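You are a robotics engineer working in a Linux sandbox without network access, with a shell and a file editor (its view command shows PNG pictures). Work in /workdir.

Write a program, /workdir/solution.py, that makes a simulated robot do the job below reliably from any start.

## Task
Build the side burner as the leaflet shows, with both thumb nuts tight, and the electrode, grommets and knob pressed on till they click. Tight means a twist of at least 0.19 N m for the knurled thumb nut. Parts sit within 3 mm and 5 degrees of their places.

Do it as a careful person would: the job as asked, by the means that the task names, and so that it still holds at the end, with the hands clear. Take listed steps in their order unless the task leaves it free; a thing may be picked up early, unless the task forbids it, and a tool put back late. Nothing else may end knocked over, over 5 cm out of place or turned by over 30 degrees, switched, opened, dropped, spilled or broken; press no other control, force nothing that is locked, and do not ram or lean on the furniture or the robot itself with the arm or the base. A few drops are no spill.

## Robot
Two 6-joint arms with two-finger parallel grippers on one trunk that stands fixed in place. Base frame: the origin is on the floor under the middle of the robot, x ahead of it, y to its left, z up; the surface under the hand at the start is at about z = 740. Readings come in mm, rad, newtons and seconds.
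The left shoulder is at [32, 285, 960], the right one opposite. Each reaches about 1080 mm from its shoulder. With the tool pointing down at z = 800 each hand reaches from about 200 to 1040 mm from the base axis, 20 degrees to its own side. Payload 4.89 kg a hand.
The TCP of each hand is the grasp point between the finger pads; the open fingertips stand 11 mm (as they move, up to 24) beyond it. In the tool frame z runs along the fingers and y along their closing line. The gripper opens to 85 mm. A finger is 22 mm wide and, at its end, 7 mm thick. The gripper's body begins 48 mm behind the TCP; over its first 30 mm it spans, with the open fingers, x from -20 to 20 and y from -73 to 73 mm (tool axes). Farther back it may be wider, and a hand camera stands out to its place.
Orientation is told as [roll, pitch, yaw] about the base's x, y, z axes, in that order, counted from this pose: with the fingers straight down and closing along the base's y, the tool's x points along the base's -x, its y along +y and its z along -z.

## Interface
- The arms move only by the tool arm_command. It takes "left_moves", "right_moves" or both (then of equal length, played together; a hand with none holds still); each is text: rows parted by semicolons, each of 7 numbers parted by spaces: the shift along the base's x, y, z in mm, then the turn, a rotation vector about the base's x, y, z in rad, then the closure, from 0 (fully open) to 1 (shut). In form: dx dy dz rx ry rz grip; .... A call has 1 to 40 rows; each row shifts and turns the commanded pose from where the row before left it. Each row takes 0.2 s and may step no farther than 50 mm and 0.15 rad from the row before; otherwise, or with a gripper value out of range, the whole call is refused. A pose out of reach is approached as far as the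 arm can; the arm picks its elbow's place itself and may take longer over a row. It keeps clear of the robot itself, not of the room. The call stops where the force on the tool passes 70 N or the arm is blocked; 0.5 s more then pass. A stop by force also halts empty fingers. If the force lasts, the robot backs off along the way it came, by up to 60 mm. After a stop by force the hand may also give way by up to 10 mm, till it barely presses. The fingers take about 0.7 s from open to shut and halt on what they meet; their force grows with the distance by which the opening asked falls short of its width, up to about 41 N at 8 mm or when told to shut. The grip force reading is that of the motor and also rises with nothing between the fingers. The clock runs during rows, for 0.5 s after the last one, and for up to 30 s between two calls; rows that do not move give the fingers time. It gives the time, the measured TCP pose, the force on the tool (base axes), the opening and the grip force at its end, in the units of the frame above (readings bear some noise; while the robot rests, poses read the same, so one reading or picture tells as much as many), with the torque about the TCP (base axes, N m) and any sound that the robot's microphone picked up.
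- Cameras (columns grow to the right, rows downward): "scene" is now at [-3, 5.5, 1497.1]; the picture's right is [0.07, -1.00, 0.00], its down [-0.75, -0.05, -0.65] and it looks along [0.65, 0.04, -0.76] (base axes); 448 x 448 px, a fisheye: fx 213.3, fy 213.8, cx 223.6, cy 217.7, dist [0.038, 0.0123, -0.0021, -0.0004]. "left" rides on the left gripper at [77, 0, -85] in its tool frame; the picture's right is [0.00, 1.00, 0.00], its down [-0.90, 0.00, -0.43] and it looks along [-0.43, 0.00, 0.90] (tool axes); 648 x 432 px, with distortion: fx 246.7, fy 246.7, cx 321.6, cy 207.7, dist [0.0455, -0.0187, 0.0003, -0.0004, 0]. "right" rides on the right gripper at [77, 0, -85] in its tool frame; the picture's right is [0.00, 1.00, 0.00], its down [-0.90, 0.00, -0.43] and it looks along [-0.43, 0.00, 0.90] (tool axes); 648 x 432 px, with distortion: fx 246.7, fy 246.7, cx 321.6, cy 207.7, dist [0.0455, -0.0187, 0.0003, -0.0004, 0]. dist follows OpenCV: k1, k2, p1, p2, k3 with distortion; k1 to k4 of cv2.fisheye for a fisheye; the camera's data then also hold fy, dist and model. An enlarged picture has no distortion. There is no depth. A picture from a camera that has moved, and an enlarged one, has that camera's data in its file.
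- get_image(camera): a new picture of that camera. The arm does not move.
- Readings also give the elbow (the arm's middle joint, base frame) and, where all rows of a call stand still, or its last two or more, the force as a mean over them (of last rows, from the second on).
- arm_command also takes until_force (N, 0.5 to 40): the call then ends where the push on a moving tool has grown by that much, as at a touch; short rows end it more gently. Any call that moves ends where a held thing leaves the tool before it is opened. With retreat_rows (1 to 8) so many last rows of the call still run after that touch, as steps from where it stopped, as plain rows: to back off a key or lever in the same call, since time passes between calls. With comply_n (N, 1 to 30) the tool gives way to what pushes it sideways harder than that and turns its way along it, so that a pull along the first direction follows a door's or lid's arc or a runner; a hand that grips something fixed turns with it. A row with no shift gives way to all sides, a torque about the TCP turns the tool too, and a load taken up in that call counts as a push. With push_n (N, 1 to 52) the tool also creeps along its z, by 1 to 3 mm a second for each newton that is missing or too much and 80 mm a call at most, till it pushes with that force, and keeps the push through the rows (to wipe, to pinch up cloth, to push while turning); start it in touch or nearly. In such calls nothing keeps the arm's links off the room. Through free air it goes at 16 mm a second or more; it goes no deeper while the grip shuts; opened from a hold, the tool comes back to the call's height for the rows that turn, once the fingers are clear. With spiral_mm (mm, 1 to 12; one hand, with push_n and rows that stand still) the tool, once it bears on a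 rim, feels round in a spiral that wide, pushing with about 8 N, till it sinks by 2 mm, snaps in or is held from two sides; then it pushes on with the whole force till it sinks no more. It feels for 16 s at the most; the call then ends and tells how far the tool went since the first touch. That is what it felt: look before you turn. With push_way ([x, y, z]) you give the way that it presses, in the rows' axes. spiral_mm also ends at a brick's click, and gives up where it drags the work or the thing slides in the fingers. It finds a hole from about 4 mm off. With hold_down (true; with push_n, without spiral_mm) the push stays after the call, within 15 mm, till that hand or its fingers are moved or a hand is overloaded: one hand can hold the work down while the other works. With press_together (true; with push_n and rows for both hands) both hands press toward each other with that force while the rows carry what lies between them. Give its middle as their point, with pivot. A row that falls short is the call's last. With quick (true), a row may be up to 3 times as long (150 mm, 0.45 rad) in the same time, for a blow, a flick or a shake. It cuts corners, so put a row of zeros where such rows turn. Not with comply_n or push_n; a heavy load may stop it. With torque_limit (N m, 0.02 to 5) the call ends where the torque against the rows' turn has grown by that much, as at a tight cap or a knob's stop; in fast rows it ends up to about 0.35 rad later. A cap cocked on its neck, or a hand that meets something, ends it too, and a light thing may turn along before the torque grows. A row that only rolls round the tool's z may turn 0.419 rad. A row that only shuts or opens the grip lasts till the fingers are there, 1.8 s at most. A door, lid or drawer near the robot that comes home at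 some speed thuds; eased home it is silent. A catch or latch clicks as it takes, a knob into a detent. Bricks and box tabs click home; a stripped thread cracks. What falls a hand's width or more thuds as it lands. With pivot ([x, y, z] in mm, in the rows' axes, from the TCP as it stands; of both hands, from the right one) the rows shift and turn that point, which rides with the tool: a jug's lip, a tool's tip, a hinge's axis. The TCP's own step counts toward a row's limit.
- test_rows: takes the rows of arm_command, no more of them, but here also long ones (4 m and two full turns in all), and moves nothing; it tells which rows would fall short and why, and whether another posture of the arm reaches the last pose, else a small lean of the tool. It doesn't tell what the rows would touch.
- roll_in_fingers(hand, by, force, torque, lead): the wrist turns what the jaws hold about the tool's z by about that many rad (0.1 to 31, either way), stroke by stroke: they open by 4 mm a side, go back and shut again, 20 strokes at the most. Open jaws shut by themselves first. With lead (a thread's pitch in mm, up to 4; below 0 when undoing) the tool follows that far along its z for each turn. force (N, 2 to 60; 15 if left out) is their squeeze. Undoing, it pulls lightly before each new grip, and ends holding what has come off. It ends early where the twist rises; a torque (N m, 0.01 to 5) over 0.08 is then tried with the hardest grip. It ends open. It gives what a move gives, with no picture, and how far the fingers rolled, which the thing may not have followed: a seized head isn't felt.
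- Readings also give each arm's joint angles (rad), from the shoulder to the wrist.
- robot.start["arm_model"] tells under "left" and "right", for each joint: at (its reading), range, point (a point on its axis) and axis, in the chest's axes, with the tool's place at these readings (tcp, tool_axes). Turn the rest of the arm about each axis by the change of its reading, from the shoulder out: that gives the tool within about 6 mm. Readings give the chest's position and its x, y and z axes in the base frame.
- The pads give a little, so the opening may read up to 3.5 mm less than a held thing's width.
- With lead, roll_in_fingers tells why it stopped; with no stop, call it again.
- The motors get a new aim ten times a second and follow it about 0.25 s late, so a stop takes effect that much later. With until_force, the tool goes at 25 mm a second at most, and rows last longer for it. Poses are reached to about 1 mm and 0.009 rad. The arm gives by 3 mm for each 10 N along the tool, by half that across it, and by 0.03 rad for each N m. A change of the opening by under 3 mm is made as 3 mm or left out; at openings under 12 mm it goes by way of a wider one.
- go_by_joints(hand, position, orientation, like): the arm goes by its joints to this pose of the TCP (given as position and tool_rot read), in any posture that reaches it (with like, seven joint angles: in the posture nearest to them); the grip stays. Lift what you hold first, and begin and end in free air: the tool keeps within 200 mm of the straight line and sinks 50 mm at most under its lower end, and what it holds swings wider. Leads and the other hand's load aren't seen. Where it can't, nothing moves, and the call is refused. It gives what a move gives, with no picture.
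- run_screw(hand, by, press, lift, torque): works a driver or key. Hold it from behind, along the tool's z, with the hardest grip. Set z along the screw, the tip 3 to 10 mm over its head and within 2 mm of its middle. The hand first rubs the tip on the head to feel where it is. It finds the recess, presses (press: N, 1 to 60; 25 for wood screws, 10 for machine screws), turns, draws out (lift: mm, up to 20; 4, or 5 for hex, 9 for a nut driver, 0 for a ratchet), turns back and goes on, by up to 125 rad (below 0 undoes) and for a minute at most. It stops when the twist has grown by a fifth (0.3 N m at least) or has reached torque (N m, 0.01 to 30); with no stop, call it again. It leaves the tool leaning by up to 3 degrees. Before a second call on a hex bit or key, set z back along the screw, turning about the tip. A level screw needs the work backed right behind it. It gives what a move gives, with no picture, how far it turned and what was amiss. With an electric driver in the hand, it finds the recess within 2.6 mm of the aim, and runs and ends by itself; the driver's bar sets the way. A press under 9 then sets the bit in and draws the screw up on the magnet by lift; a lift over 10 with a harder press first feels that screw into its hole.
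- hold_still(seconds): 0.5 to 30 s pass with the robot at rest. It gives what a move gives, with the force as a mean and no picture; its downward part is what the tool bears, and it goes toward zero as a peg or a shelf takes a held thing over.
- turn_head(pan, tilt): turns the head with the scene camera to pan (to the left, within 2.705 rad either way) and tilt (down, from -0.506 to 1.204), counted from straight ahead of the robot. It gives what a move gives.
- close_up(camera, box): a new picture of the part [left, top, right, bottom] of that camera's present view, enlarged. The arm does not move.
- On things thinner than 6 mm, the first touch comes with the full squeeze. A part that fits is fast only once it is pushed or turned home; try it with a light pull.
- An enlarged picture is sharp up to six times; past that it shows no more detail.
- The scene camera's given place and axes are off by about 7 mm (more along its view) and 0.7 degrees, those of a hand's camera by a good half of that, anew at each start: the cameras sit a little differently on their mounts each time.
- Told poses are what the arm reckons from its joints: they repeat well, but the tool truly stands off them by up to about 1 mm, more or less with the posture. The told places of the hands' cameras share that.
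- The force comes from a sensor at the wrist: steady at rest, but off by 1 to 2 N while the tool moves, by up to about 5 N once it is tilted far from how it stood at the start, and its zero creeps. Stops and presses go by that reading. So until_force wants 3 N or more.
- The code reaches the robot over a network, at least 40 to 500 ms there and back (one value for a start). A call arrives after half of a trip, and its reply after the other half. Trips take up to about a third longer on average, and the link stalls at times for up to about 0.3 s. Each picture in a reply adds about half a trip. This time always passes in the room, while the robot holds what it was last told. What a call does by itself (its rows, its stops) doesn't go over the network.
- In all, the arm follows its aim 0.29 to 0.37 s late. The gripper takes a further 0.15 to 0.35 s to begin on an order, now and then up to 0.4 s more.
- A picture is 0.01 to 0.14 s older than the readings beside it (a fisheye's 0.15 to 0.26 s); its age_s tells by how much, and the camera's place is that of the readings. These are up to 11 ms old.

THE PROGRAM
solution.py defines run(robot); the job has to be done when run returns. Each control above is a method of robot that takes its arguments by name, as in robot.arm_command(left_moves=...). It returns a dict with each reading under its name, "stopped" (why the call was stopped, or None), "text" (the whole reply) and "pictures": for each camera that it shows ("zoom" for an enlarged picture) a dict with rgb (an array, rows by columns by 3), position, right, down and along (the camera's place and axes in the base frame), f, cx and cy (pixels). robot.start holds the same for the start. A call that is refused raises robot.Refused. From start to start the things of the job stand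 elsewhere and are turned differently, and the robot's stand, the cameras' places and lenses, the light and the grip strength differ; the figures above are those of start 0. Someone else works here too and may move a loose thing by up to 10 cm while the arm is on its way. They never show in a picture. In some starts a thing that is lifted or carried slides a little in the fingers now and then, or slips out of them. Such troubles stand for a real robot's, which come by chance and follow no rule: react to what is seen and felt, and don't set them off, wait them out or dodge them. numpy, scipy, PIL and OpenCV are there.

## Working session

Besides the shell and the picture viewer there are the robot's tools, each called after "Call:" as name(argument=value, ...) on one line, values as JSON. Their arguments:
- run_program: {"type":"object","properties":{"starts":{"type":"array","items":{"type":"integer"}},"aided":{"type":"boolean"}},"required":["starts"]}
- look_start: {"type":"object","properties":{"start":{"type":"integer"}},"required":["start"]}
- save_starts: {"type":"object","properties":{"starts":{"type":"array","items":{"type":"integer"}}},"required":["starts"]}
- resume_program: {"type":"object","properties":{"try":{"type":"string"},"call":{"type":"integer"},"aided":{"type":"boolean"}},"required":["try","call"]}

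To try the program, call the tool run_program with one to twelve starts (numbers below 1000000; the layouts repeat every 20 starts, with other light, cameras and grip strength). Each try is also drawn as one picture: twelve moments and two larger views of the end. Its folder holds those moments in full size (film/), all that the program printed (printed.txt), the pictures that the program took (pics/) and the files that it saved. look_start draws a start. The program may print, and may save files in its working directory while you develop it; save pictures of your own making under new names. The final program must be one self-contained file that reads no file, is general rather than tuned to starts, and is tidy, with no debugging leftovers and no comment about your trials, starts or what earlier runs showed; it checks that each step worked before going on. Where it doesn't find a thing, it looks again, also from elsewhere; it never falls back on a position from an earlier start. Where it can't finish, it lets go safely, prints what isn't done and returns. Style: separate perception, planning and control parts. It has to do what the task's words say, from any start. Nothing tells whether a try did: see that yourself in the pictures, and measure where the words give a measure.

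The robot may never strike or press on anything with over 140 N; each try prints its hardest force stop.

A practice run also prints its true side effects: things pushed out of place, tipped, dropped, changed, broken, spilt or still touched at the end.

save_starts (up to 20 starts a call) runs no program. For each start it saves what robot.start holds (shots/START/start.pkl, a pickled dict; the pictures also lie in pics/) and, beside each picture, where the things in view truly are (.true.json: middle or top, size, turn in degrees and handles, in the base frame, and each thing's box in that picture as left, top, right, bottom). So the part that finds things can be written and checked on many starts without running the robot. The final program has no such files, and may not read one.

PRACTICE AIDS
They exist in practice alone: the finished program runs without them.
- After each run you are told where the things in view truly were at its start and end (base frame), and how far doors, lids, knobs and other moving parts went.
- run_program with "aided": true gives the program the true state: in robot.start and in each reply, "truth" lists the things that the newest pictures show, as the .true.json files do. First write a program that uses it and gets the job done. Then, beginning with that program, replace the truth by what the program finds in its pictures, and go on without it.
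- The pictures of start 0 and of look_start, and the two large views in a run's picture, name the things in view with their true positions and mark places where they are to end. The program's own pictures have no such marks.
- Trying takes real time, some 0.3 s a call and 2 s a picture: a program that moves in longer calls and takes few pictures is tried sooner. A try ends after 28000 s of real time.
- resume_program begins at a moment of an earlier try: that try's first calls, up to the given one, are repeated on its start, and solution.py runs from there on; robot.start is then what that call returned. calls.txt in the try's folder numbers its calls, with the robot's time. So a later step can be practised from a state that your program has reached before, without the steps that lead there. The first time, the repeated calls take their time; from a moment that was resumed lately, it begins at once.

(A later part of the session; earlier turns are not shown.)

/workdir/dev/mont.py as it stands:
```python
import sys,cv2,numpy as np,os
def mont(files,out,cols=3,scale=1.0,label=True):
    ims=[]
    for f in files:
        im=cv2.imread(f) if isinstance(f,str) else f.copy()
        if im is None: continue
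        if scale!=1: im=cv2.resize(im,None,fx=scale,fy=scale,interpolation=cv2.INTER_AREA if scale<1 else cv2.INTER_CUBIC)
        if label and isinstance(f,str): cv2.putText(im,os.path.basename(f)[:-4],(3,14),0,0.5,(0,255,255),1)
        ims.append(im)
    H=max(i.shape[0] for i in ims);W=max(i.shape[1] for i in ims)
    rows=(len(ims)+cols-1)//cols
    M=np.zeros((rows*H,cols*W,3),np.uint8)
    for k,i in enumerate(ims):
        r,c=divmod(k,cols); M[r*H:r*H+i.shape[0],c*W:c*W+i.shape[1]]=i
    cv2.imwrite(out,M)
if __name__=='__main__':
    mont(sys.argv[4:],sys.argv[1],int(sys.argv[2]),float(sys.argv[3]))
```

```bash
cd /workdir/dev; cat src/50_arm.py src/60_plan.py
```

```text
# ======================================================================================
# Planning
# ======================================================================================

LEAST_CLEARANCE = 1.5
LINK_RADIUS = 70.0
LIFT = 30.0         # how far a part is lifted before it is carried off
HOVER = 22.0        # how far above its first touch a part is held for a last look
CROSSING = 290.0    # how far a hand may go over to the other one's side


class Arm:
    """One arm's kinematics, in the posture family that it starts in."""

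    def __init__(self, model, chest):
        moving = [k for k, axis in enumerate(model["axis"]) if norm(axis) > 0.5]
        self.rest = np.array(model["at"])[moving]
        self.limits = np.array(model["range"])[moving]
        self.points = chest(np.array(model["point"])[moving])
        self.axes = unit(np.array(model["axis"])[moving] @ chest.R.T)
        self.tool = chest @ Pose(model["tcp"], np.array(model["tool_axes"]).T)
        self.hub = self.points[0]
        self.side = math.copysign(1, self.hub[1])

    def forward(self, joints):
        """The tool's pose, and each joint's point and axis."""
        moved, points, axes = Pose(), [], []
        for point, axis, angle in zip(self.points, self.axes, joints - self.rest):
            points.append(moved(point))
            axes.append(moved.R @ axis)
            R = turn(axis * angle)
            moved = moved @ Pose(point - R @ point, R)
        return moved @ self.tool, np.array(points), np.array(axes)

    def joints_for(self, pose, margin=0.06):
        """The joint angles that reach the pose with some room left at every joint, or None."""
        if pose.p[1] * self.side < -CROSSING or norm(pose(UP * -242) - self.hub) > 980:
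            return None
        joints = self.rest.copy()
        slew = wrap(bearing(pose.p - self.hub) - bearing(self.tool.p - self.hub))
        joints[0] += slew * self.axes[0, 2]
        joints[5] += (yaw_and_lean(pose.R)[0] - yaw_and_lean(self.tool.R)[0] - slew) * self.axes[5, 2]
        for _ in range(25):
            tool, points, axes = self.forward(joints)
            error = np.r_[(pose.p - tool.p) / 300, turn_of(pose.R @ tool.R.T)]
            if norm(error) < 5e-4:
                joints[5] = wrap(joints[5])
                free = np.minimum(joints - self.limits[:, 0], self.limits[:, 1] - joints)
                cramped = not 0.4 < joints[4] < 2.5 or (joints[1] > 0.9 and points[3, 0] < 340 and points[3, 2] < 870)
                return joints if free.min() > margin and (margin < 0 or free[2] > 0.2 and not cramped) else None
            slopes = np.c_[np.cross(axes, tool.p - points) / 300, axes].T
            step = np.linalg.solve(slopes.T @ slopes + 1e-3 * np.eye(6), slopes.T @ error)
            joints += step * min(1, 0.5 / np.abs(step).max())
        return None

    def within_reach(self, pose):
        """The pose, drawn toward the shoulder as far as the arm needs; None if that doesn't help."""
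        inward = unit((self.hub - pose.p) * (1, 1, 0))
        nearer = (pose.shifted(inward * distance) for distance in range(0, 200, 10))
        return next((near for near in nearer if self.joints_for(near) is not None), None)

    def unwound_yaw(self, pose):
        """The tool's yaw, counted on so that a steady change between two poses stays in the wrist's range."""
        yaw = yaw_and_lean(pose.R)[0]
        joints = self.joints_for(pose, -0.2)
        if joints is None:
            return yaw
        rough = yaw_and_lean(self.tool.R)[0] + ((joints - self.rest) * self.axes[:, 2])[[0, 5]].sum()
        return rough + wrap(yaw - rough)

    def path(self, start, end, step=45.0, turn_step=0.13):
        """Poses along the straight line from start to end, easing in and out."""
        yaws = vec(self.unwound_yaw(start), self.unwound_yaw(end))
        if norm(turn_of(end.R @ start.R.T)) < 0.3 and abs(yaws[1] - yaws[0]) > 4 and norm(end.p - start.p) < 20:
            yaws[1] = yaws[0] + wrap(yaws[1] - yaws[0])
        leans = [yaw_and_lean(pose.R)[1] for pose in (start, end)]
        length = max(norm(end.p - start.p) / step, (abs(yaws[1] - yaws[0]) + norm(leans[1] - leans[0])) / turn_step)
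        count = max(1, math.ceil(length))
        speeds = np.r_[0.5, np.ones(count - 1), 0.5] if count > 1 else np.ones(1)
        return [Pose(start.p + part * (end.p - start.p),
                     tool_axes(yaws[0] + part * (yaws[1] - yaws[0]), leans[0] + part * (leans[1] - leans[0])))
                for part in np.cumsum(speeds) / speeds.sum()]



class Room:
    """The things that a hand has to keep clear of, as points on their surfaces."""

    def __init__(self, things):
        self.points = np.vstack([thing.skin for thing in things])

    def clearance(self, tool, blocks, beneath=0.8):
        """The least distance from blocks on the tool to the things. What lies wholly beneath them doesn't count."""
        least = 30.0
        for frame, group in itertools.groupby(blocks, lambda block: block.frame):
            low, high = np.array([(block.low, block.high) for block in group]).transpose(1, 0, 2)
            pose = tool @ frame
            lowest = pose.p[2] + np.minimum(low * pose.R[2], high * pose.R[2]).sum(1).min()
            if lowest < TABLE_Z + 0.8:
                return lowest - TABLE_Z - 0.8
            local = pose.local(self.points[self.points[:, 2] > lowest - beneath])
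            local = local[((local > low.min(0) - least) & (local < high.max(0) + least)).all(1)][:, None]
            out = np.maximum(np.maximum(low - local, local - high), 0)
            least = math.sqrt((out * out).sum(-1).min(initial=least ** 2))
        return least

    def links_clear(self, arm, joints):
        """Whether the forearm and the wrist keep off the table and the things."""
        tool, points, _ = arm.forward(joints)
        chain = [points[2], points[3], points[4], tool(UP * -242), tool(UP * -190)]
        balls = np.vstack([np.linspace(a, b, 5) for a, b in zip(chain, chain[1:])])
        tall = self.points[self.points[:, 2] > balls[:, 2].min() - LINK_RADIUS]
        return balls[:, 2].min() > TABLE_Z + LINK_RADIUS and cdist(tall, balls).min(initial=np.inf) > LINK_RADIUS

    def allows(self, arm, tool, blocks, clearance):
        joints = arm.joints_for(tool)
        return (joints is not None and self.clearance(tool, blocks, clearance) >= clearance
                and self.links_clear(arm, joints))

    def stance(self, arm, tool, blocks, rise):
        """The clearance of a hand that comes down by rise to this pose; 0 if the arm can't do that."""
        clearance = self.clearance(tool, blocks)
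        for part in (0.3, 0.6, 1.0):
            if clearance > LEAST_CLEARANCE:
                clearance = min(clearance, self.clearance(tool.shifted(part * rise), blocks))
        if clearance > LEAST_CLEARANCE and arm.joints_for(tool.shifted(rise)) is not None:
            joints = arm.joints_for(tool)
            if joints is not None and self.links_clear(arm, joints):
                return clearance
        return 0.0

    def route(self, arm, start, end, blocks):
        """Poses that lead from start to end over or round the things, as low as may be; None if there is no way."""
        needed = min(15.0, *(self.clearance(pose, blocks, 15) - 1 for pose in (start, end)))
        for detour, lift in itertools.product((0, 110, 220), (0, 20, 45, 75, 110, 150)):
            z = max(start.p[2], end.p[2]) + lift
            corners = [Pose((*pose.p[:2], z), pose.R) for pose in (start, end)]
            if detour:
                x = max(start.p[0], end.p[0]) - detour
                corners[1:1] = [Pose((min(pose.p[0], x), *pose.p[1:]), pose.R) for pose in corners]
            corners = [start, *(arm.within_reach(corner) for corner in corners), end]
            if None in corners:
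                continue
            legs = [(a, b) for a, b in zip(corners, corners[1:]) if apart(a, b)] or [(start, end)]
            samples = [pose for a, b in legs for pose in arm.path(a, b, 12.0, 0.1)][:-1]
            if (all(self.clearance(pose, blocks, 15) >= needed for pose in samples)
                    and all(self.allows(arm, pose, blocks, 0) for pose in samples[::3])):
                return [b for _, b in legs]
        return None


def apart(a, b, distance=0.05, angle=0.001):
    return norm(a.p - b.p) > distance or norm(turn_of(a.R @ b.R.T)) > angle


def hand_blocks(opening, closing_to=None):
    return finger_blocks(opening, closing_to) + BODY_BLOCKS


def load_blocks(kind, hold):
    """The room that a held part takes; hold is the tool's pose in the part's frame."""
    frame, solids = hold.inverse(), kind.shape.solids
    skins = [solid.skin(5.0) for solid in solids] if len(solids) < 4 else [kind.shape.skin]
    return [Block(skin.min(0), skin.max(0), frame) for skin in skins]


def camera_over(eye, axes):
    """The pose of the tool with these axes that has its camera at eye."""
    return Pose(eye - axes @ CAMERA_ON_TOOL.p, axes)


def calibration_poses(arm, pan):
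    """Poses that show the pan from near and far, with the hand turned widely."""
    middle, poses = pan(EY * -20), []
    for yaw, back, side, height in ((-2.1, 50, 0, 260), (-2.1, 10, 0, 160), (0, 10, 0, 160), (0, 60, 130, 240),
                                    (0, 60, -130, 240), (2.1, 50, 0, 260), (2.1, 10, 0, 160)):
        yaw += bearing(middle - arm.hub)
        poses.append(camera_over(middle + spin(yaw) @ vec(-back, side, height), tool_axes(yaw)))
    return poses


def survey_poses(arm, round_=0):
    """Poses that show the arm's half of the table; each round looks from other places."""
    dx, dy = ((0, 0), (-50, -130), (50, 90))[round_ % 3]
    return [camera_over(vec(x + dx, arm.side * (y + dy), TABLE_Z + 270), tool_axes(0, -EY * pitch))
            for x, y, pitch in ((400, 190, 0), (590, 190, 0), (680, 190, 0.45), (760, 450, 0.2), (590, 450, 0),
                                (400, 450, 0))]


def viewpoints(hand, thing, others, count):
    """Poses of the tool from which its camera sees the thing well, from count directions."""
    room, blocks = Room([thing, *others]), hand_blocks(FULL_OPENING)
    skin = thing.skin
    points = skin[skin[:, 2] >= thing.middle[2]]
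    points = points[::max(1, len(points) // 60)]
    yaw = bearing(thing.middle - hand.arm.hub)
    height = 175 + 0.9 * thing.kind.radius
    options = []
    for back, side, lean in itertools.product((0, 0.35, 0.7, 1.0), (0, -0.35, 0.35), (0, 0.3, 0.6)):
        axes = tool_axes(yaw, heading(yaw - math.pi / 2) * lean)
        eye = thing.middle + height * (UP - back * heading(yaw) + side * heading(yaw + math.pi / 2))
        tool = camera_over(eye, axes)
        seen = hand.camera_at(tool, FULL_OPENING).shows(points, others, 15).mean()
        options.append((seen - 0.15 * (lean + abs(back - 0.3) + 0.3 * abs(side)), eye, tool))
    chosen = {}
    for _, eye, tool in sorted(options, key=lambda option: -option[0]):
        if all(norm(eye - other) > 0.45 * height for other in chosen.values()):
            if len(chosen) < count and room.allows(hand.arm, tool, blocks, 15):
                chosen[tool] = eye
    return list(chosen)


@dataclass(eq=False)
class Goal:
    """Where to put a part: at pose or one of its turns, with the fingers above floor, coming down from rise above."""
    pose: Pose
    turns: int
    floor: float
    rise: float
    seat: Seat = None

    @classmethod
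    def of_seat(cls, seat, pan):
        pose = pan @ seat.pose
        return cls(pose, seat.turns, pose.p[2] + seat.floor, seat.depth + HOVER, seat)

    def variants(self, handle):
        level = np.eye(3) if self.pose.tilt < STEEP else handle.frame.R.T
        return [self.pose @ Pose(R=spin(2 * math.pi * k / self.turns) @ level) for k in range(self.turns)]


@dataclass(eq=False)
class Transfer:
    """One hand's way to take a thing to a goal; hold is the tool's pose in the thing's frame."""
    hand: object
    thing: Thing
    goal: Goal
    target: Pose
    hold: Pose
    width: float
    cost: float

    @property
    def opening(self):
        return opening_for(self.width)


def opening_for(width):
    return max(width + 10, 15.0)


def run_up(tool):
    """From a grasp back to where the hand waits before it."""
    return unit(UP - tool.axis) * 65


@functools.cache
def pad_choices(low, high, length, lean):
    """Places for the middle of a fingertip's end, how much of a handle the pad then covers, and of its middle line."""
    axes = tool_axes(0, EY * lean)
    tips = np.array([(x, 0, z) for x in np.arange(-15, 15.1, 0.5) for z in np.arange(low - 15, high + 15, 0.5)])
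    patch = np.array([[(x, 0, z) for z in np.linspace(low, high, 16)] for x in np.linspace(-0.5, 0.5, 5) * length])
    local = (patch - tips[:, None, None]) @ axes
    covered = (np.abs(local[..., 0]) < 10.8) & (local[..., 2] < 0) & (local[..., 2] > -34)
    aside, deep = local[..., 0].mean((1, 2)), -local[..., 2].mean((1, 2))
    return tips, covered.mean((1, 2)) * (high - low) - 0.01 * deep, covered[:, 2].mean(1) * (high - low), aside


def hold_on(handle, lean, floors, offset):
    """The tool's pose in the part's frame that covers most of the handle with the fingertips above each floor.

    floors pairs a pose of the part with a height. Also gives the length of the handle that the pads cover.
    """
    tips, cover, line, aside = pad_choices(handle.low, handle.high, max(handle.length, handle.width / 2), lean)
    axes = tool_axes(0, EY * lean)
    merit = cover - 0.15 * np.abs(aside - offset) - (abs(offset) > 0) * np.abs(aside - offset)
    for pose, floor in floors:
        frame = pose @ handle.frame
        upward = frame.R[2]
        droop = np.abs(upward @ axes)[:2] @ (11, opening_for(handle.width) / 2 + 7)
        merit = np.where(frame.p[2] + tips @ upward - droop >= floor, merit, -np.inf)
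    best = int(np.argmax(merit))
    hold = handle.frame @ Pose(tips[best] - axes[:, 2] * fingertip(handle.width), axes)
    return hold, line[best] if np.isfinite(merit[best]) else 0.0


def lean_of(axes):
    return math.acos(np.clip(-axes[2, 2], -1, 1))


def grasp_options(thing, goal):
    """Ways to hold the thing both where it is and at the goal, each with its cost; the cheapest first."""
    leans = [sign * lean for lean in (0, 0.2, 0.4, 0.52, 1.05, 1.17, 1.37) for sign in (1, -1)][1:] + [math.pi / 2]
    leans += [lean - math.copysign(math.pi, lean) for lean in leans]
    floor, options = thing.skin[:, 2].min() + 1.6, []
    steepest = 0.05 if goal.seat and goal.seat.fixing == "screw" else 1.1
    for handle in thing.kind.handles:
        target = goal.variants(handle)[0]
        for lean in leans:
            axes = handle.frame.R @ tool_axes(0, EY * lean)
            taking, putting = thing.pose.R @ axes, target.R @ axes
            if lean_of(taking) > 1.1 or lean_of(putting) > steepest or abs(taking[2, 1]) > 0.5:
                continue
            for higher, offset in ((0, 0), (0, 5), (0, -5), (BOARD_HEIGHT, 0)):
                hold, covered = hold_on(handle, lean, [(thing.pose, floor + higher), (target, goal.floor)], offset)
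                if covered >= 5:
                    cost = (5 * (lean_of(taking) + lean_of(putting)) + 8 * abs(taking[2, 1]) + handle.cost
                            + 0.5 * max(0, 10 - covered) + 0.6 * abs(offset) + 0.15 * higher)
                    options.append((cost, handle, hold))
    return sorted(options, key=lambda option: option[0])


def transfers(hands, thing, goal, room):
    """The ways to take the thing to the goal in one grip that leave the hand room at both ends; the cheapest first."""
    judged, waiting = {}, []

    def stance_cost(hand, tool, handle, rise):
        key = (hand.side, *np.round(np.r_[tool.p * 10, tool.R.ravel() * 100, rise]).astype(int))
        if key not in judged:
            clearance = room.stance(hand.arm, tool, hand_blocks(opening_for(handle.width), handle.width), rise)
            twist = abs(wrap(yaw_and_lean(tool.R)[0] - bearing(tool.p - hand.arm.hub)))
            reach = norm(tool(UP * -242) - hand.arm.hub)
            failures = sum(not apart(tool, pose, 90, 0.3) for pose in hand.failed_at)
            judged[key] = np.inf if clearance <= LEAST_CLEARANCE else (
                0.25 * max(0, 8 - clearance) ** 2 + 0.15 * twist ** 2 + reach / 400 + max(0, reach - 850) / 30
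                + 8 * failures)
        return judged[key]

    for cost, handle, hold in grasp_options(thing, goal):
        waiting.sort(key=lambda way: way.cost)
        while waiting and waiting[0].cost < cost + 2:
            yield waiting.pop(0)
        grasp = thing.pose @ hold
        for hand in hands:
            so_far = cost + stance_cost(hand, grasp, handle, run_up(grasp))
            if np.isfinite(so_far) and hand.arm.joints_for(grasp.shifted(UP * LIFT)) is not None:
                ways = [Transfer(hand, thing, goal, target, hold, handle.width,
                                 so_far + stance_cost(hand, target @ hold, handle, UP * goal.rise))
                        for target in goal.variants(handle)]
                waiting += [way for way in ways if np.isfinite(way.cost)]
    yield from sorted(waiting, key=lambda way: way.cost)


def plan_transfer(hands, thing, goal, others):
    """The best way to take the thing to the goal in one grip; None if there is none."""
    room = Room(others)
    for way in itertools.islice(transfers(hands, thing, goal, room), 12):
        start, end = (thing.pose @ way.hold).shifted(UP * LIFT), (way.target @ way.hold).shifted(UP * goal.rise)
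        if room.route(way.hand.arm, start, end, hand_blocks(way.width) + load_blocks(thing.kind, way.hold)):
            return way
    return None


def free_spots(scene, thing, count=3):
    """Roomy places on the table that both hands reach, to set a part down on."""
    points = Room(scene.around(thing)).points[::3, :2]
    inner = cv2.distanceTransform(scene.table.on_table, cv2.DIST_L2, 3) * scene.table.plan.cell
    spots = np.array(list(itertools.product(np.arange(380, 760, 20.0), np.arange(-460, 461, 20.0), [TABLE_Z])))
    columns, rows = np.round(scene.table.plan.cells(spots)).astype(int).T
    room = np.minimum(cdist(spots[:, :2], points).min(1), inner[rows, columns] + 20) - thing.kind.radius
    merit = np.minimum(room, 90) - 0.15 * np.maximum(np.abs(spots[:, 1]) - 150, 0) - 0.02 * np.abs(spots[:, 0] - 520)
    chosen = []
    for k in np.argsort(-merit):
        if room[k] > 20 and all(norm(spots[k] - spot) > 130 for spot in chosen):
            chosen.append(spots[k])
    return chosen[:count]


def plan_step(hands, thing, seat, scene):
    """The next transfer on the thing's way to its seat: straight there, or to where it can be gripped better."""
    kind, others = thing.kind, scene.around(thing)
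    final = Goal.of_seat(seat, scene.pan.pose)

    def to_seat(pose):
        only_from_upright = kind is not ELECTRODE_KIND
        if only_from_upright and pose.tilt > STEEP:
            return None
        return plan_transfer(hands, Thing(kind, pose), final, others)

    def on_table(axes, spot, turns):
        return Goal(rested(kind, axes, spot, TABLE_Z), turns, TABLE_Z + 1.6, 25.0)

    def to_feet(pose):
        return plan_transfer(hands, Thing(kind, pose), on_table(np.eye(3), pose(kind.middle), 24), others)

    direct = to_seat(thing.pose)
    if direct and direct.cost < 26:
        return replace(direct, thing=thing)
    angles = np.arange(12) * math.pi / 6
    keyed = seat.turns < 24 and thing.pose.tilt < STEEP
    standing = [(spin(angle), 1) for angle in angles] if keyed else [(np.eye(3), 24)]
    lying = [(spin(angle) @ turn(EY * math.pi / 2), 2) for angle in angles] if kind.tumbles else []
    stages = [(lying, to_seat), (standing, to_seat)] if kind is ELECTRODE_KIND else [(standing, to_seat)]
    for choices, onward in (*stages, (lying, to_feet)):
        ways = []
        for spot in free_spots(scene, thing):
            for axes, turns in choices:
                goal = on_table(axes, spot, turns)
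                then = onward(goal.pose)
                first = then and plan_transfer(hands, thing, goal, others)
                if first:
                    ways.append((first.cost + then.cost, then.cost, first))
            if ways:
                _, later, first = min(ways, key=lambda way: way[0])
                return replace(direct, thing=thing) if direct and direct.cost < later + 5 else first
    return direct and replace(direct, thing=thing)
```

```bash
cd /workdir/dev; cat src/70_hand.py; cat dbg.py; cat build.py; cat S.py; cat lg
```

```text
# ======================================================================================
# Control
# ======================================================================================

TOUCH = 5.0   # the force that counts as a touch


class Trouble(Exception):
    """Something didn't go as planned; the step is tried anew."""


class Hand:
    """One arm with its gripper and camera. Its pose is kept in the frame of its camera's told places."""

    def __init__(self, robot, side):
        start = robot.start
        self.robot, self.side, self.reply = robot, side, start
        self.arm = Arm(start["arm_model"][side], Pose(start["chest position"], np.array(start["chest axes"]).T))
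        self.lens, self.mount, self.table_tint = start["pictures"][side], Pose(), None
        self.first_view = View(self.lens, self.opening, self.mount, None)
        self.pose, self.asked_opening = self.first_view.tool, FULL_OPENING
        self.offset = self.pose.p - self.reading("position")
        self.parking, self.parked = Pose((400, self.arm.side * 540, 1020), tool_axes(0)), False
        self.kind = self.hold = None   # of the part in the fingers; hold is the tool's pose in that part's frame
        self.snapped = False           # whether the last sound of a push fit was that of its going home
        self.failed_at = []            # poses that the planner is to shun

    # ---- Readings

    def reading(self, name):
        return np.array(self.reply[f"{self.side}_{name}"], float)

    @property
    def opening(self):
        return float(self.reading("gripper_width"))

    @property
    def measured(self):
        axes = Rotation.from_euler("xyz", self.reading("tool_rot")).as_matrix() @ TOOL_DOWN
        return Pose(self.reading("position") + self.offset, axes)

    @property
    def held(self):
        return Thing(self.kind, self.measured @ self.hold.inverse())

    @property
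    def blocks(self):
        load = load_blocks(self.kind, self.hold) if self.kind else []
        return hand_blocks(*sorted((self.opening, self.asked_opening), reverse=True)) + load

    def grips(self):
        """Whether something keeps the fingers from closing as far as they were asked to."""
        return self.opening > self.asked_opening + 1.2

    # ---- Orders

    def order(self, control, **arguments):
        try:
            self.reply = getattr(self.robot, control)(**arguments)
        except self.robot.Refused as refusal:
            self.pose = self.measured
            raise Trouble(f"the robot refused an order: {refusal}") from refusal
        for sound in re.findall(r"snap|pop", "".join(re.findall(r"heard:.*", self.reply["text"]))):
            self.snapped = sound == "snap"

    def follow(self, poses, **options):
        """Moves through the poses, one row each. Tells why it stopped, or None."""
        closure = min(1.0, max(0.0, 1 - self.asked_opening / FULL_OPENING))
        self.parked = False
        for first in range(0, len(poses), 40):
            rows = []
            for pose in poses[first:first + 40]:
                step = (*(pose.p - self.pose.p), *turn_of(pose.R @ self.pose.R.T), closure)
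                rows.append(" ".join(f"{x:.5f}" for x in step))
                self.pose = pose
            self.order("arm_command", **{f"{self.side}_moves": ";".join(rows)}, **options)
            short = "out of reach" in self.reply["text"]
            if short or self.reply["stopped"] or "push_n" in options:
                self.pose = self.measured
            if short:
                self.failed_at.append(poses[-1])
                raise Trouble(f"the {self.side} hand fell short of a pose")
            if self.reply["stopped"]:
                return self.reply["stopped"]
        return None

    def go(self, *targets, speed=200.0):
        """A move through free air."""
        poses = [pose for start, end in zip((self.pose, *targets), targets)
                 for pose in self.arm.path(start, end, speed * 0.2)]
        stop = self.follow(poses)
        if stop:
            raise Trouble(f"the {self.side} hand was stopped ({stop})")

    def feel(self, near, end, speed=8.0):
        """Goes by way of near to end, the last stretch at speed, till it touches something. Tells whether it did."""
        poses = self.arm.path(self.pose, near, 5.0, 0.05) + self.arm.path(near, end, speed * 0.2, 0.05)
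        return self.follow(poses, until_force=TOUCH) is not None

    def push(self, force, **options):
        """Pushes straight down with this force, which stays till the next order."""
        self.follow([self.pose] * 5, push_n=force, push_way=[0.0, 0.0, -1.0], **options)

    def screw(self, pitch, torque):
        """Turns what the fingers hold for some strokes. Tells whether it has come tight."""
        self.order("roll_in_fingers", hand=self.side, by=31.0, lead=pitch, torque=torque)
        self.pose, self.asked_opening = self.measured, self.opening
        return "rose to the torque" in self.reply["text"]

    def set_opening(self, opening):
        self.asked_opening = opening
        self.follow([self.pose])

    def let_go(self, opening):
        """Opens the fingers and draws them back."""
        self.kind = self.hold = None
        self.set_opening(opening)
        self.go(self.pose.shifted(run_up(self.pose)), speed=100)

    # ---- Pictures

    def camera_at(self, tool, opening):
        return Camera(self.lens, tool, opening, self.mount)

    def look(self, points=None, border=4.0):
        """A picture; with points, an enlarged one of them."""
        if points is None:
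            picture = self.robot.get_image(camera=self.side)["pictures"][self.side]
        else:
            camera = self.camera_at(self.pose, self.opening)
            pixels = camera.project(points)
            pad = border / float(camera.pixel_size(np.mean(points, 0)))
            low, high = pixels.min(0) - pad, pixels.max(0) + pad
            half = camera.size / 2 * np.clip(((high - low) / camera.size).max(), 1 / 6, 1)
            middle = np.clip((low + high) / 2, half, camera.size - half)
            box = [int(round(x)) for x in (*(middle - half), *(middle + half))]
            picture = self.robot.close_up(camera=self.side, box=box)["pictures"]["zoom"]
        view = View(picture, self.opening, self.mount, self.table_tint)
        dbg_view(self, picture)  #D
        self.pose = view.tool
        self.offset = (self.offset + self.pose.p - self.reading("position")) / 2
        return view
import pickle, time as _time
np.set_printoptions(precision=2,suppress=True,linewidth=250)
_D=dict(truth={},log=[],t=0,n=0,last=None,out=None,t0=_time.time())
def _fmt(a):
    if isinstance(a,(float,np.floating)): return f'{a:.3f}'.rstrip('0')
    if isinstance(a,np.ndarray): return '['+' '.join(f'{x:.3g}' if abs(x)<0.1 and abs(x)>=0.0005 else f'{x:.1f}' for x in a.ravel())+']'
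    if isinstance(a,(tuple,list)): return '('+' '.join(map(_fmt,a))+')'
    return str(a)
def dbg(*a):
    if _D['out'] is None: _D['out']=open('dbg.txt','w')
    print(f"c{_D['n']} v{len(_D['log'])} t{_D['t']:.0f}",*map(_fmt,a),file=_D['out'],flush=True)
def dbg2(*a): pass
def _note(r):
    _D['t']=r.get('time_s',_D['t']); _D['last']=r
    if r.get('truth') is not None and r.get('pictures'): _D['truth']=r['truth']
def dbg_robot(robot):
    class Spy:
        start=robot.start; Refused=robot.Refused
        def __getattr__(self,name):
            f=getattr(robot,name)
            def call(**k):
                r=f(**k); _D['n']+=1; _note(r)
                ex=_extra(r)
                if ex and name not in ('get_image','close_up'): dbg('   ~',name[:4],*[f'{a}={b}' for a,b in k.items() if a in ('until_force','push_n','spiral_mm','by')],ex)
                return r
            return call
    _note(robot.start)
    return Spy()
def _extra(r):
    return ' | '.join(l for l in r['text'].split('\n') if l and not l.startswith(('left_','right_','chest','head','time_s','left joints','right joints','truth'))).replace('; the commanded pose now lies on the row\'s line, as far along as the tool got','').replace('the force on the tool changed by as much as was asked','FORCE').replace('it sank and bears again, or is held from two sides','SANK').replace('tool went since the first touch','went').replace('the twist at the wrist rose to the torque asked for','TIGHT')[:300]
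def _true(kind,near):
    c=[t for t in _D['truth'] if t['name'].endswith(kind.name.split()[-1])]
    return min(c,key=lambda t:norm(near-t['centre'])) if c else None
def dbg_view(h,pic):
    pic=dict(pic); pic['rgb']=cv2.imencode('.png',np.asarray(pic['rgb'])[...,:3])[1]
    if 'views' not in _D: _D['views']=open('views.pkl','wb')
    pickle.dump((h.side,pic,h.opening,h.mount.p,h.mount.R,h.table_tint,_D['truth'],_D['n']),_D['views']); _D['views'].flush(); _D['log'].append(0)
def dbg_scene(sc):
    dbg('scene',*[f"{t.kind.name.split()[-1][:4]}{_fmt(t.middle.round())}T{t.pose.tilt:.1f}s{t.score:.2f}" for t in sc.others])
def dbg_thing(tag,h,old,new):
    if new is None:
        t=_true(old.kind,old.middle); dbg('      @',tag,old.kind.name.replace(' ','_'),*[f'{x:.5f}' for x in (*old.pose.p,*turn_of(old.pose.R))])
        return dbg(tag,old.kind.name,'NONE at',old.middle,'TRUE',t and (t['centre'],t['tilt'],t['yaw']),'yaw',math.degrees(old.pose.yaw))
    t=_true(new.kind,new.middle)
    dbg(tag,h.side[0],new.kind.name,new.middle,'moved',new.middle-old.middle,'tilt',round(math.degrees(new.pose.tilt),1),'yaw',round(math.degrees(new.pose.yaw),1),'s',new.score,*(('TRUE',vec(*t['centre'])-new.middle,t['tilt'],t['yaw'],t['foot_top_z']) if t else ()))
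    dbg('      @',tag,new.kind.name.replace(' ','_'),*[f'{x:.5f}' for x in (*new.pose.p,*turn_of(new.pose.R))])
def dbg_hand(tag,h,ref):
    dbg(tag,h.side[0],'d',h.measured.p-ref.p,'r',turn_of(h.measured.R@ref.R.T),'F',h.reading('ft_force'),'w',h.opening,'g',h.reading('grasp_force'))
def dbg_transfer(t):
    g=t.thing.pose@t.hold; p=t.target@t.hold
    dbg('== transfer',t.thing.kind.name,t.hand.side,'cost',t.cost,'grasp',g.p,yaw_and_lean(g.R),'put',p.p,yaw_and_lean(p.R),'seat' if t.goal.seat else 'table')
def dbg_end():
    import resource; dbg('end real',_time.time()-_D['t0'],'cpu',_time.process_time(),'MB',resource.getrusage(resource.RUSAGE_SELF).ru_maxrss//1024)
_KINDS={k.name:k for k in (*PART_KINDS,PAN_KIND,BOARD_KIND,LEAFLET_KIND)}
_SEATS=[s for st in STEPS for s in st]
_RES=None
def dbg_checkpoint(b):
    sc=b.scene; P=lambda p:(p.p,p.R)
    st=dict(n=_D['n'],hands=[dict(mount=P(h.mount),tint=h.table_tint,pose=P(h.pose),offset=h.offset,asked=h.asked_opening,parked=h.parked) for h in b.hands],
        pan=P(sc.pan.pose),others=[(t.kind.name,P(t.pose),t.score) for t in sc.others],filled=[_SEATS.index(s) for s in sc.filled],on_table=sc.table.on_table,start=_D.get('start'))
    pickle.dump(st,open(f"state_{_D['n']}.pkl",'wb')); dbg('checkpoint')
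def _scene_of(st):
    sc=Scene(Pose(*st['pan'])); sc.others=[Thing(_KINDS[n],Pose(*p),s) for n,p,s in st['others']]; sc.filled=[_SEATS[i] for i in st['filled']]
    sc.table=TableMap.__new__(TableMap); sc.table.on_table=st['on_table']; sc.table.plan=Plan((280,-760),(1160,760),TABLE_Z+12,3.0)
    return sc
def dbg_builder(robot):
    if _RES is None:
        _D['start']={k:v for k,v in robot.start.items() if k!='pictures'}; _D['start']['pictures']={s:robot.start['pictures'][s] for s in('left','right')}
        return Builder(dbg_robot(robot))
    st=pickle.load(open(_RES,'rb')); now=robot.start; spy=dbg_robot(robot); spy.start=_D['start']=st['start']; _D['n']=st['n']
    b=Builder(spy); b.scene=_scene_of(st); b.prepare=lambda:None
    for h,d in zip(b.hands,st['hands']):
        h.mount,h.table_tint,h.pose,h.offset,h.asked_opening,h.parked=Pose(*d['mount']),d['tint'],Pose(*d['pose']),d['offset'],d['asked'],d['parked']; h.reply=now
    return b
_NOISE=0.0
_rng=np.random.default_rng(1)
def dbg_disturb(home):
    if not _NOISE: return home
    d=heading(_rng.uniform(0,6.3))*_NOISE; dbg('disturb',d); return home.shifted(d)
import glob,sys,re
def source(extra=(),debug=True):
    s=''.join(open(f).read() for f in sorted(glob.glob('/workdir/dev/src/*.py')))
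    if not debug: return '\n'.join(l.replace('  #F','') for l in s.split('\n') if not l.rstrip().endswith('#D'))
    s='\n'.join(l for l in s.split('\n') if not l.endswith('#F'))
    s+='\n'+open('/workdir/dev/dbg.py').read()
    for f in extra: s+='\n'+(f"_RES={glob.glob(f)[0]!r}" if f.endswith('.pkl') else open(f).read())
    return s
if __name__=='__main__':
    a=sys.argv[1:]
    open('/workdir/solution.py','w').write(source([x for x in a if x!='final'],'final' not in a).rstrip('\n')+'\n')
import glob as _g
for _f in sorted(_g.glob('/workdir/dev/src/*.py'))+['/workdir/dev/dbg.py']: exec(compile(open(_f).read(),_f,'exec'))
VERBOSE=False
def dbg(*a):
    if VERBOSE: print(*map(_fmt,a))
dbg2=dbg
import pickle, json, time
from mont import mont
np.set_printoptions(precision=3,suppress=True,linewidth=200)
def overlay(view,items,scale=1):
    im=cv2.resize(view.rgb[...,::-1].copy(),None,fx=scale,fy=scale,interpolation=cv2.INTER_CUBIC)
    for shape,pose in items:
        pts,_=shape.edges(pose.local(view.eye)); w=pose(pts)
        if len(w)==0: continue
        hid=view.behind_fingers(w)
        for (u,v),h in zip((view.project(w)+.5)*scale-.5,hid):
            if -5<u<5000 and -5<v<5000: cv2.circle(im,(int(round(u*16)),int(round(v*16))),12,(255,0,255) if h else (0,255,255),-1,cv2.LINE_AA,4)
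    return im
def load(run):
    log=pickle.load(open(f'/workdir/runs/{run}/log.pkl','rb')); out=[]
    for tag,side,pic,op,mp,mR in log:
        v=View(pic,op,Pose(mp,mR),None); v.tag=tag; v.side=side; v.opening=op; out.append(v)
    return out
def rundir(run): return sorted(_g.glob(f'/workdir/runs/{run}*'))[-1]
def views_of(run,idx):
    f=open(rundir(run)+'/views.pkl','rb'); out={}; k=0
    while k<=max(idx):
        try: side,pic,op,mp,mR,tt,truth,n=pickle.load(f)
        except EOFError: break
        if k in idx:
            pic['rgb']=cv2.imdecode(pic['rgb'],1); v=View(pic,op,Pose(mp,mR),tt); v.side=side; v.truth=truth; v.opening=op; out[k]=v
        k+=1
    return [out[k] for k in idx if k in out]
def truths(run): return pickle.load(open(f'/workdir/runs/{run}/truth.pkl','rb'))
def runof(k): return sorted(p.split('/')[-1] for p in _g.glob(f'/workdir/runs/01[234]_start{k}'))[-1]
#!/bin/bash
grep -v '   @\|checkpoint\|get_image\|close_up' /workdir/runs/$1*/dbg.txt | cut -c1-${W:-220}
```

```bash
cd /workdir/dev; for s in 104 105 109 110; do echo == $s; W=260 ./lg 021_start$s | grep -i 'nut\|roll\|screwed\|touched\|TROUBLE' | head -24; done 2>/dev/null | cut -c1-260 | head -90
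```

```text
== 104
c69 v32 t155 touched l d [0.0244 0.6 -0.3] r [-0.00129 0.00655 -0.00324] F [0.6 0.7 0.9] w 53.9 g [43.9]
c76 v35 t164 studied l thumb nut [538.6 -9.3 747.5] moved [0.6 -0.5 0.0] tilt 0. yaw 0. s 0.669 TRUE [-1.6 -0.7 -0.5] 0 -145. (740. 755.)
c76 v35 t164 == transfer thumb nut left cost 3.573 grasp [538.6 -9.3 767.6] (-0.785 [0.0 0.0 0.0]) put [751.1 80.5 821.8] (-0.809 [0.0 0.0 0.0]) seat
c80 v36 t175 TROUBLE the fingers didn't get the thumb nut
c86 v38 t183 studied thumb nut NONE at [538.1 -9.3 747.5] TRUE ((900. -222. 747.) 0 108.) yaw 0.
c86 v38 t183 TROUBLE the thumb nut isn't where it was seen
c115 v52 t234 studied r thumb nut [459.0 32.2 747.5] moved [-1.0 -0.8 0.0] tilt 0. yaw 0. s 0.652 TRUE [-0.0112 -0.2 -0.5] 0 -145. (740. 755.)
c120 v54 t249 studied l thumb nut [460.7 32.5 747.5] moved [1.7 0.3 0.0] tilt 0. yaw 0. s 0.633 TRUE [-1.7 -0.5 -0.5] 0 -145. (740. 755.)
c120 v54 t249 == transfer thumb nut left cost 3.398 grasp [460.7 32.5 767.6] (-0.262 [0.0 0.0 0.0]) put [751.1 80.5 821.8] (-0.809 [0.0 0.0 0.0]) seat
c127 v56 t265 held l thumb nut [750.5 81.0 832.1] moved [-0.2 -0.0152 0.9] tilt 0. yaw -31. s 1. TRUE [-0.5 -1.0 -1.1] 0 -179. (823. 838.)
c130 v58 t269 touched l d [-0.1 0.01 7.3] r [-0.0 0.00163 -0.0] F [0.0 -0.4 -0.3] w 24.5 g [43.7]
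c131 v58 t334    ~ roll by=31.0 fingers rolled: 17.802 | strokes: 7
c132 v58 t396    ~ roll by=31.0 fingers rolled: 15.708 | strokes: 6
c133 v58 t432    ~ roll by=31.0 fingers rolled: 4.468 | strokes: 4 | stopped: TIGHT
c133 v58 t432 screwed l d [-0.2 -0.2 3.4] r [-0.0146 -0.0185 0.6] F [0.0 -0.4 -0.4] w 36.3 g [0.0]
c136 v59 t435 built l thumb nut [750.5 80.7 801.7] moved [0.0 0.0 0.0] tilt 0. yaw -31.4 s 1. TRUE [-0.5 -0.7 -0.7] 0 151. (794. 809.)
c136 v59 t435 TROUBLE the thumb nut doesn't sit as it should
c140 v61 t440 studied thumb nut NONE at [750.5 80.7 801.7] TRUE ((750. 80. 801.) 0 151.) yaw -31.371
c140 v61 t440 TROUBLE the thumb nut isn't where it was seen
c169 v75 t494 studied r thumb nut [899.9 -222.0 747.5] moved [-0.8 0.3 0.0] tilt 0. yaw 0. s 0.639 TRUE [0.1 -0.0434 -0.5] 0 108. (740. 755.)
c169 v75 t494 == transfer thumb nut right cost 5.095 grasp [899.9 -222.0 767.6] (0.262 [0.0 0.0 0.0]) put [750.5 80.7 821.8] (0.761 [0.0 0.0 0.0]) seat
c176 v77 t512 held r thumb nut [750.1 79.5 833.3] moved [-0.3 -0.7 0.8] tilt 0.3 yaw 28.8 s 1. TRUE [-0.1 -0.5 -0.3] 0 137. (825. 840.)
c179 v79 t516 touched r d [0.3 -0.4 15.3] r [-0.00437 0.00262 0.000994] F [0.8 0.5 0.2] w 24.8 g [43.6]
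c182 v80 t519 held r thumb nut [748.8 80.1 832.5] moved [-0.4 -0.2 0.6] tilt 0.3 yaw 28.8 s 1. TRUE [0.2 -0.1 -1.5] 0 137. (824. 839.)
== 105
c69 v32 t138 touched l d [-0.0303 0.3 -0.5] r [-0.0 -0.00187 -0.000744] F [0.8 -0.1 -0.1] w 54. g [33.5]
c77 v35 t153 studied r thumb nut [961.4 -202.4 747.5] moved [-0.5 -0.1 0.0] tilt 0. yaw 0. s 0.641 TRUE [-1.4 0.4 -0.5] 0 168. (740. 755.)
c77 v35 t153 == transfer thumb nut right cost 6.299 grasp [957.8 -203.4 767.6] (0.262 [0.0518 -0.2 0.0]) put [516.7 -141.9 767.6] (0.524 [0.1 -0.2 0.0]) table
c84 v37 t180 held r thumb nut [518.6 -140.3 772.5] moved [-0.6 -0.4 0.0794] tilt 0.2 yaw 14.6 s 1. TRUE [-0.6 0.3 -0.5] 1 -177. (765. 780.)
c91 v39 t190 studied r thumb nut [520.8 -139.7 747.5] moved [0.5 0.2 -0.1] tilt 0. yaw 0. s 0.673 TRUE [-1.8 -0.3 -0.5] 0 -176. (740. 755.)
c96 v41 t204 studied l thumb nut [518.4 -139.4 747.5] moved [-2.4 0.3 0.0] tilt 0. yaw 0. s 0.643 TRUE [0.6 -0.6 -0.5] 0 -176. (740. 755.)
c96 v41 t204 == transfer thumb nut left cost 3.861 grasp [518.4 -139.4 767.6] (-0.785 [0.0 0.0 0.0]) put [801.7 104.0 821.7] (-0.715 [0.0 0.0 0.0]) seat
c103 v43 t219 held l thumb nut [801.8 104.3 832.9] moved [-0.2 0.3 1.3] tilt 0.2 yaw 4.3 s 1. TRUE [1.2 -0.3 -0.9] 0 -173. (824. 839.)
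c106 v45 t222 touched l d [-0.2 -0.1 7.3] r [-0.00108 0.00658 0.0] F [0.3 0.1 0.6] w 24.4 g [33.8]
c109 v45 t295    ~ roll by=31.0 fingers rolled: 17.802 | strokes: 7
c110 v45 t359    ~ roll by=31.0 fingers rolled: 15.708 | strokes: 6
c111 v45 t396    ~ roll by=31.0 fingers rolled: 4.416 | strokes: 4 | stopped: TIGHT
c111 v45 t396 screwed l d [-0.4 0.2 2.7] r [-0.00184 -0.00885 0.6] F [1.0 0.0 0.3] w 36.3 g [0.0]
c114 v46 t398 built l thumb nut [801.7 104.0 801.6] moved [0.0 0.0 0.0] tilt 0. yaw 4. s 1. TRUE [1.3 0.02 -0.6] 0 159. (794. 809.)
c114 v46 t398 TROUBLE the thumb nut doesn't sit as it should
c118 v48 t402 studied thumb nut NONE at [801.7 104.0 801.6] TRUE ((803. 104. 801.) 0 159.) yaw 4.011
c118 v48 t402 TROUBLE the thumb nut isn't where it was seen
c147 v62 t446 studied r thumb nut [635.4 -255.3 747.5] moved [-0.5 -0.2 0.0] tilt 0. yaw 0. s 0.674 TRUE [-1.4 0.3 -0.5] 0 -28. (740. 755.)
c152 v64 t461 studied l thumb nut [633.3 -254.9 747.5] moved [-2.2 0.4 0.0] tilt 0. yaw 0. s 0.715 TRUE [0.7 -0.0981 -0.5] 0 -28. (740. 755.)
c152 v64 t461 == transfer thumb nut left cost 5.609 grasp [633.3 -254.9 767.6] (0. [0.0 0.0 0.0]) put [801.7 104.0 821.7] (-0.715 [0.0 0.0 0.0]) seat
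c159 v66 t478 held l thumb nut [801.0 104.3 832.6] moved [-0.6 0.7 1.0] tilt 0.2 yaw -40.7 s 1. TRUE [2.0 -0.3 -1.6] 1 -69. (824. 839.)
c162 v68 t480 touched l d [-0.2 0.3 16.3] r [-0.0 0.00311 -0.0] F [1.2 0.4 1.6] w 24.8 g [34.1]
c165 v69 t483 held l thumb nut [801.6 104.1 832.0] moved [-0.3 0.3 0.4] tilt 0.3 yaw -41.2 s 1. TRUE [1.4 -1.1 -2.0] 0 -70. (823. 838.)
c168 v71 t485 touched l d [-0.2 -0.0186 16.3] r [-0.00133 -0.00545 0.0] F [1.1 0.4 -0.1] w 24.8 g [33.8]
== 109
c69 v32 t165 touched l d [0.4 0.6 -0.8] r [-0.00297 0.00102 -0.000526] F [0.2 0.1 0.7] w 52.1 g [28.5]
c77 v35 t182 studied r thumb nut [654.3 -215.2 752.1] moved [0.4 -0.2 0.0] tilt 90. yaw 103. s 0.391 TRUE [-1.3 1.2 -0.1] 90 13. (737. 767.)
c77 v35 t182 == transfer thumb nut right cost 4.459 grasp [654.0 -213.7 769.7] (1.798 [0.0 0.0 0.0]) put [619.2 221.3 769.7] (2.094 [0.0 0.0 0.0]) table
c84 v37 t213 held r thumb nut [620.1 220.1 777.4] moved [0.0942 0.0983 -0.4] tilt 89.7 yaw 151.1 s 1. TRUE [-1.1 -0.057 -0.4] 90 30. (762. 792.)
c92 v39 t235 studied l thumb nut [617.2 221.6 752.1] moved [-3.0 1.7 -0.6] tilt 90. yaw 118.7 s 0.218 TRUE [1.8 -1.6 -0.1] 90 30. (737. 767.)
c92 v39 t235 == transfer thumb nut left cost 11.147 grasp [609.5 235.6 768.0] (-1.07 [-0.5 -0.2 0.0]) put [615.9 235.4 763.5] (1.833 [-1.0 -0.3 0.0]) table
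c99 v41 t258 held l thumb nut [618.2 221.2 772.0] moved [-0.6 0.4 -0.3] tilt 0.3 yaw -75.2 s 1. TRUE [1.8 -1.2 -0.042] 0 120. (764. 779.)
c106 v43 t274 studied l thumb nut [620.9 220.3 747.5] moved [0.5 0.2 -0.7] tilt 0. yaw 0. s 0.616 TRUE [1.1 -1.3 -0.5] 0 120. (740. 755.)
c106 v43 t274 == transfer thumb nut left cost 3.053 grasp [620.9 220.3 767.6] (-0.262 [0.0 0.0 0.0]) put [517.1 9.2 821.6] (-0.81 [0.0 0.0 0.0]) seat
c113 v45 t291 held l thumb nut [517.2 10.2 832.0] moved [-0.2 0.8 0.6] tilt 0.5 yaw -31.1 s 1. TRUE [0.8 -1.2 0.00377] 0 89. (824. 839.)
c116 v47 t296 touched l d [-0.2 0.1 6.7] r [0.000956 -0.00268 -0.00502] F [-0.1 -0.3 0.4] w 23.9 g [31.0]
c117 v47 t362    ~ roll by=31.0 fingers rolled: 17.977 | strokes: 7
c118 v47 t426    ~ roll by=31.0 fingers rolled: 15.708 | strokes: 6
c119 v47 t463    ~ roll by=31.0 fingers rolled: 4.398 | strokes: 4 | stopped: TIGHT
c119 v47 t463 screwed l d [-0.4 0.8 2.6] r [-0.00442 0.00719 0.5] F [-0.3 -0.3 -0.6] w 36.5 g [0.2]
c122 v48 t466 built l thumb nut [517.0 9.9 801.5] moved [0.0 0.0 0.0] tilt 0. yaw -31.5 s 1. TRUE [1.0 -0.9 -0.5] 0 63. (794. 809.)
c122 v48 t466 TROUBLE the thumb nut doesn't sit as it should
c126 v50 t472 studied thumb nut NONE at [517.0 9.9 801.5] TRUE ((518. 9. 801.) 0 63.) yaw -31.456
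c126 v50 t472 TROUBLE the thumb nut isn't where it was seen
c155 v64 t526 studied r thumb nut [603.9 -518.5 747.5] moved [-0.3 -0.3 0.0] tilt 0. yaw 0. s 0.623 TRUE [-0.9 1.5 -0.5] 0 38. (740. 755.)
c155 v64 t526 == transfer thumb nut right cost 3.09 grasp [603.9 -518.5 767.6] (-1.047 [0.0 0.0 0.0]) put [517.0 9.9 821.6] (0.76 [0.0 0.0 0.0]) seat
c162 v66 t544 held r thumb nut [515.7 8.6 831.9] moved [-0.4 -0.7 0.9] tilt 0. yaw 103.6 s 1. TRUE [-0.7 1.4 -0.9] 1 142. (824. 839.)
c165 v68 t549 touched r d [-0.3 -0.3 16.0] r [-0.00145 0.0 -0.0] F [0.8 -0.2 1.8] w 24.9 g [31.0]
c168 v69 t552 held r thumb nut [520.3 8.6 831.6] moved [-0.3 -0.0396 0.7] tilt 0.1 yaw 103.6 s 1. TRUE [-1.3 1.4 -1.6] 0 142. (823. 838.)
== 110
```

```bash
cd /workdir/runs; ls; cat 021_start103/printed.txt | head -50; ls 021_start103
```

```text
002_start0
003_start0
004_start0
005_start13
006_start0
007_start0
008_start0
009_start0
010_start0
011_start0
012_start11
012_start13
012_start17
012_start4
012_start5
012_start9
013_start0
013_start1
013_start10
013_start12
013_start14
013_start15
013_start16
013_start2
013_start3
013_start6
013_start7
013_start8
014_start18
014_start19
015_start0
015_start16
015_start6
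015_start7
016_start7
017_start16
019_start102
019_start113
020_start103
020_start104
020_start105
020_start108
020_start109
020_start110
020_start111
020_start114
020_start116
020_start117
020_start118
020_start119
021_start103
021_start104
021_start105
021_start108
021_start109
021_start111
021_start116
021_start117
021_start118
021_start119
Trying anew, as the fingers didn't get the pan support.
Trying anew, as the pan support isn't where it was seen.
Trying anew, as the left hand was stopped (stopped in row 5 (left hand): the held thing left the tool; the commanded pose is now the measured one).
Trying anew, as the right hand was stopped (stopped in row 9 (right hand): the held thing left the tool; the commanded pose is now the measured one).
The burner is built.
calls.txt
dbg.txt
film
film.png
pics
printed.txt
solution.py
state_113.pkl
state_135.pkl
state_156.pkl
state_177.pkl
state_198.pkl
state_219.pkl
state_237.pkl
state_254.pkl
state_264.pkl
state_268.pkl
state_306.pkl
state_349.pkl
state_367.pkl
state_379.pkl
state_422.pkl
state_54.pkl
state_72.pkl
state_93.pkl
views.pkl
```

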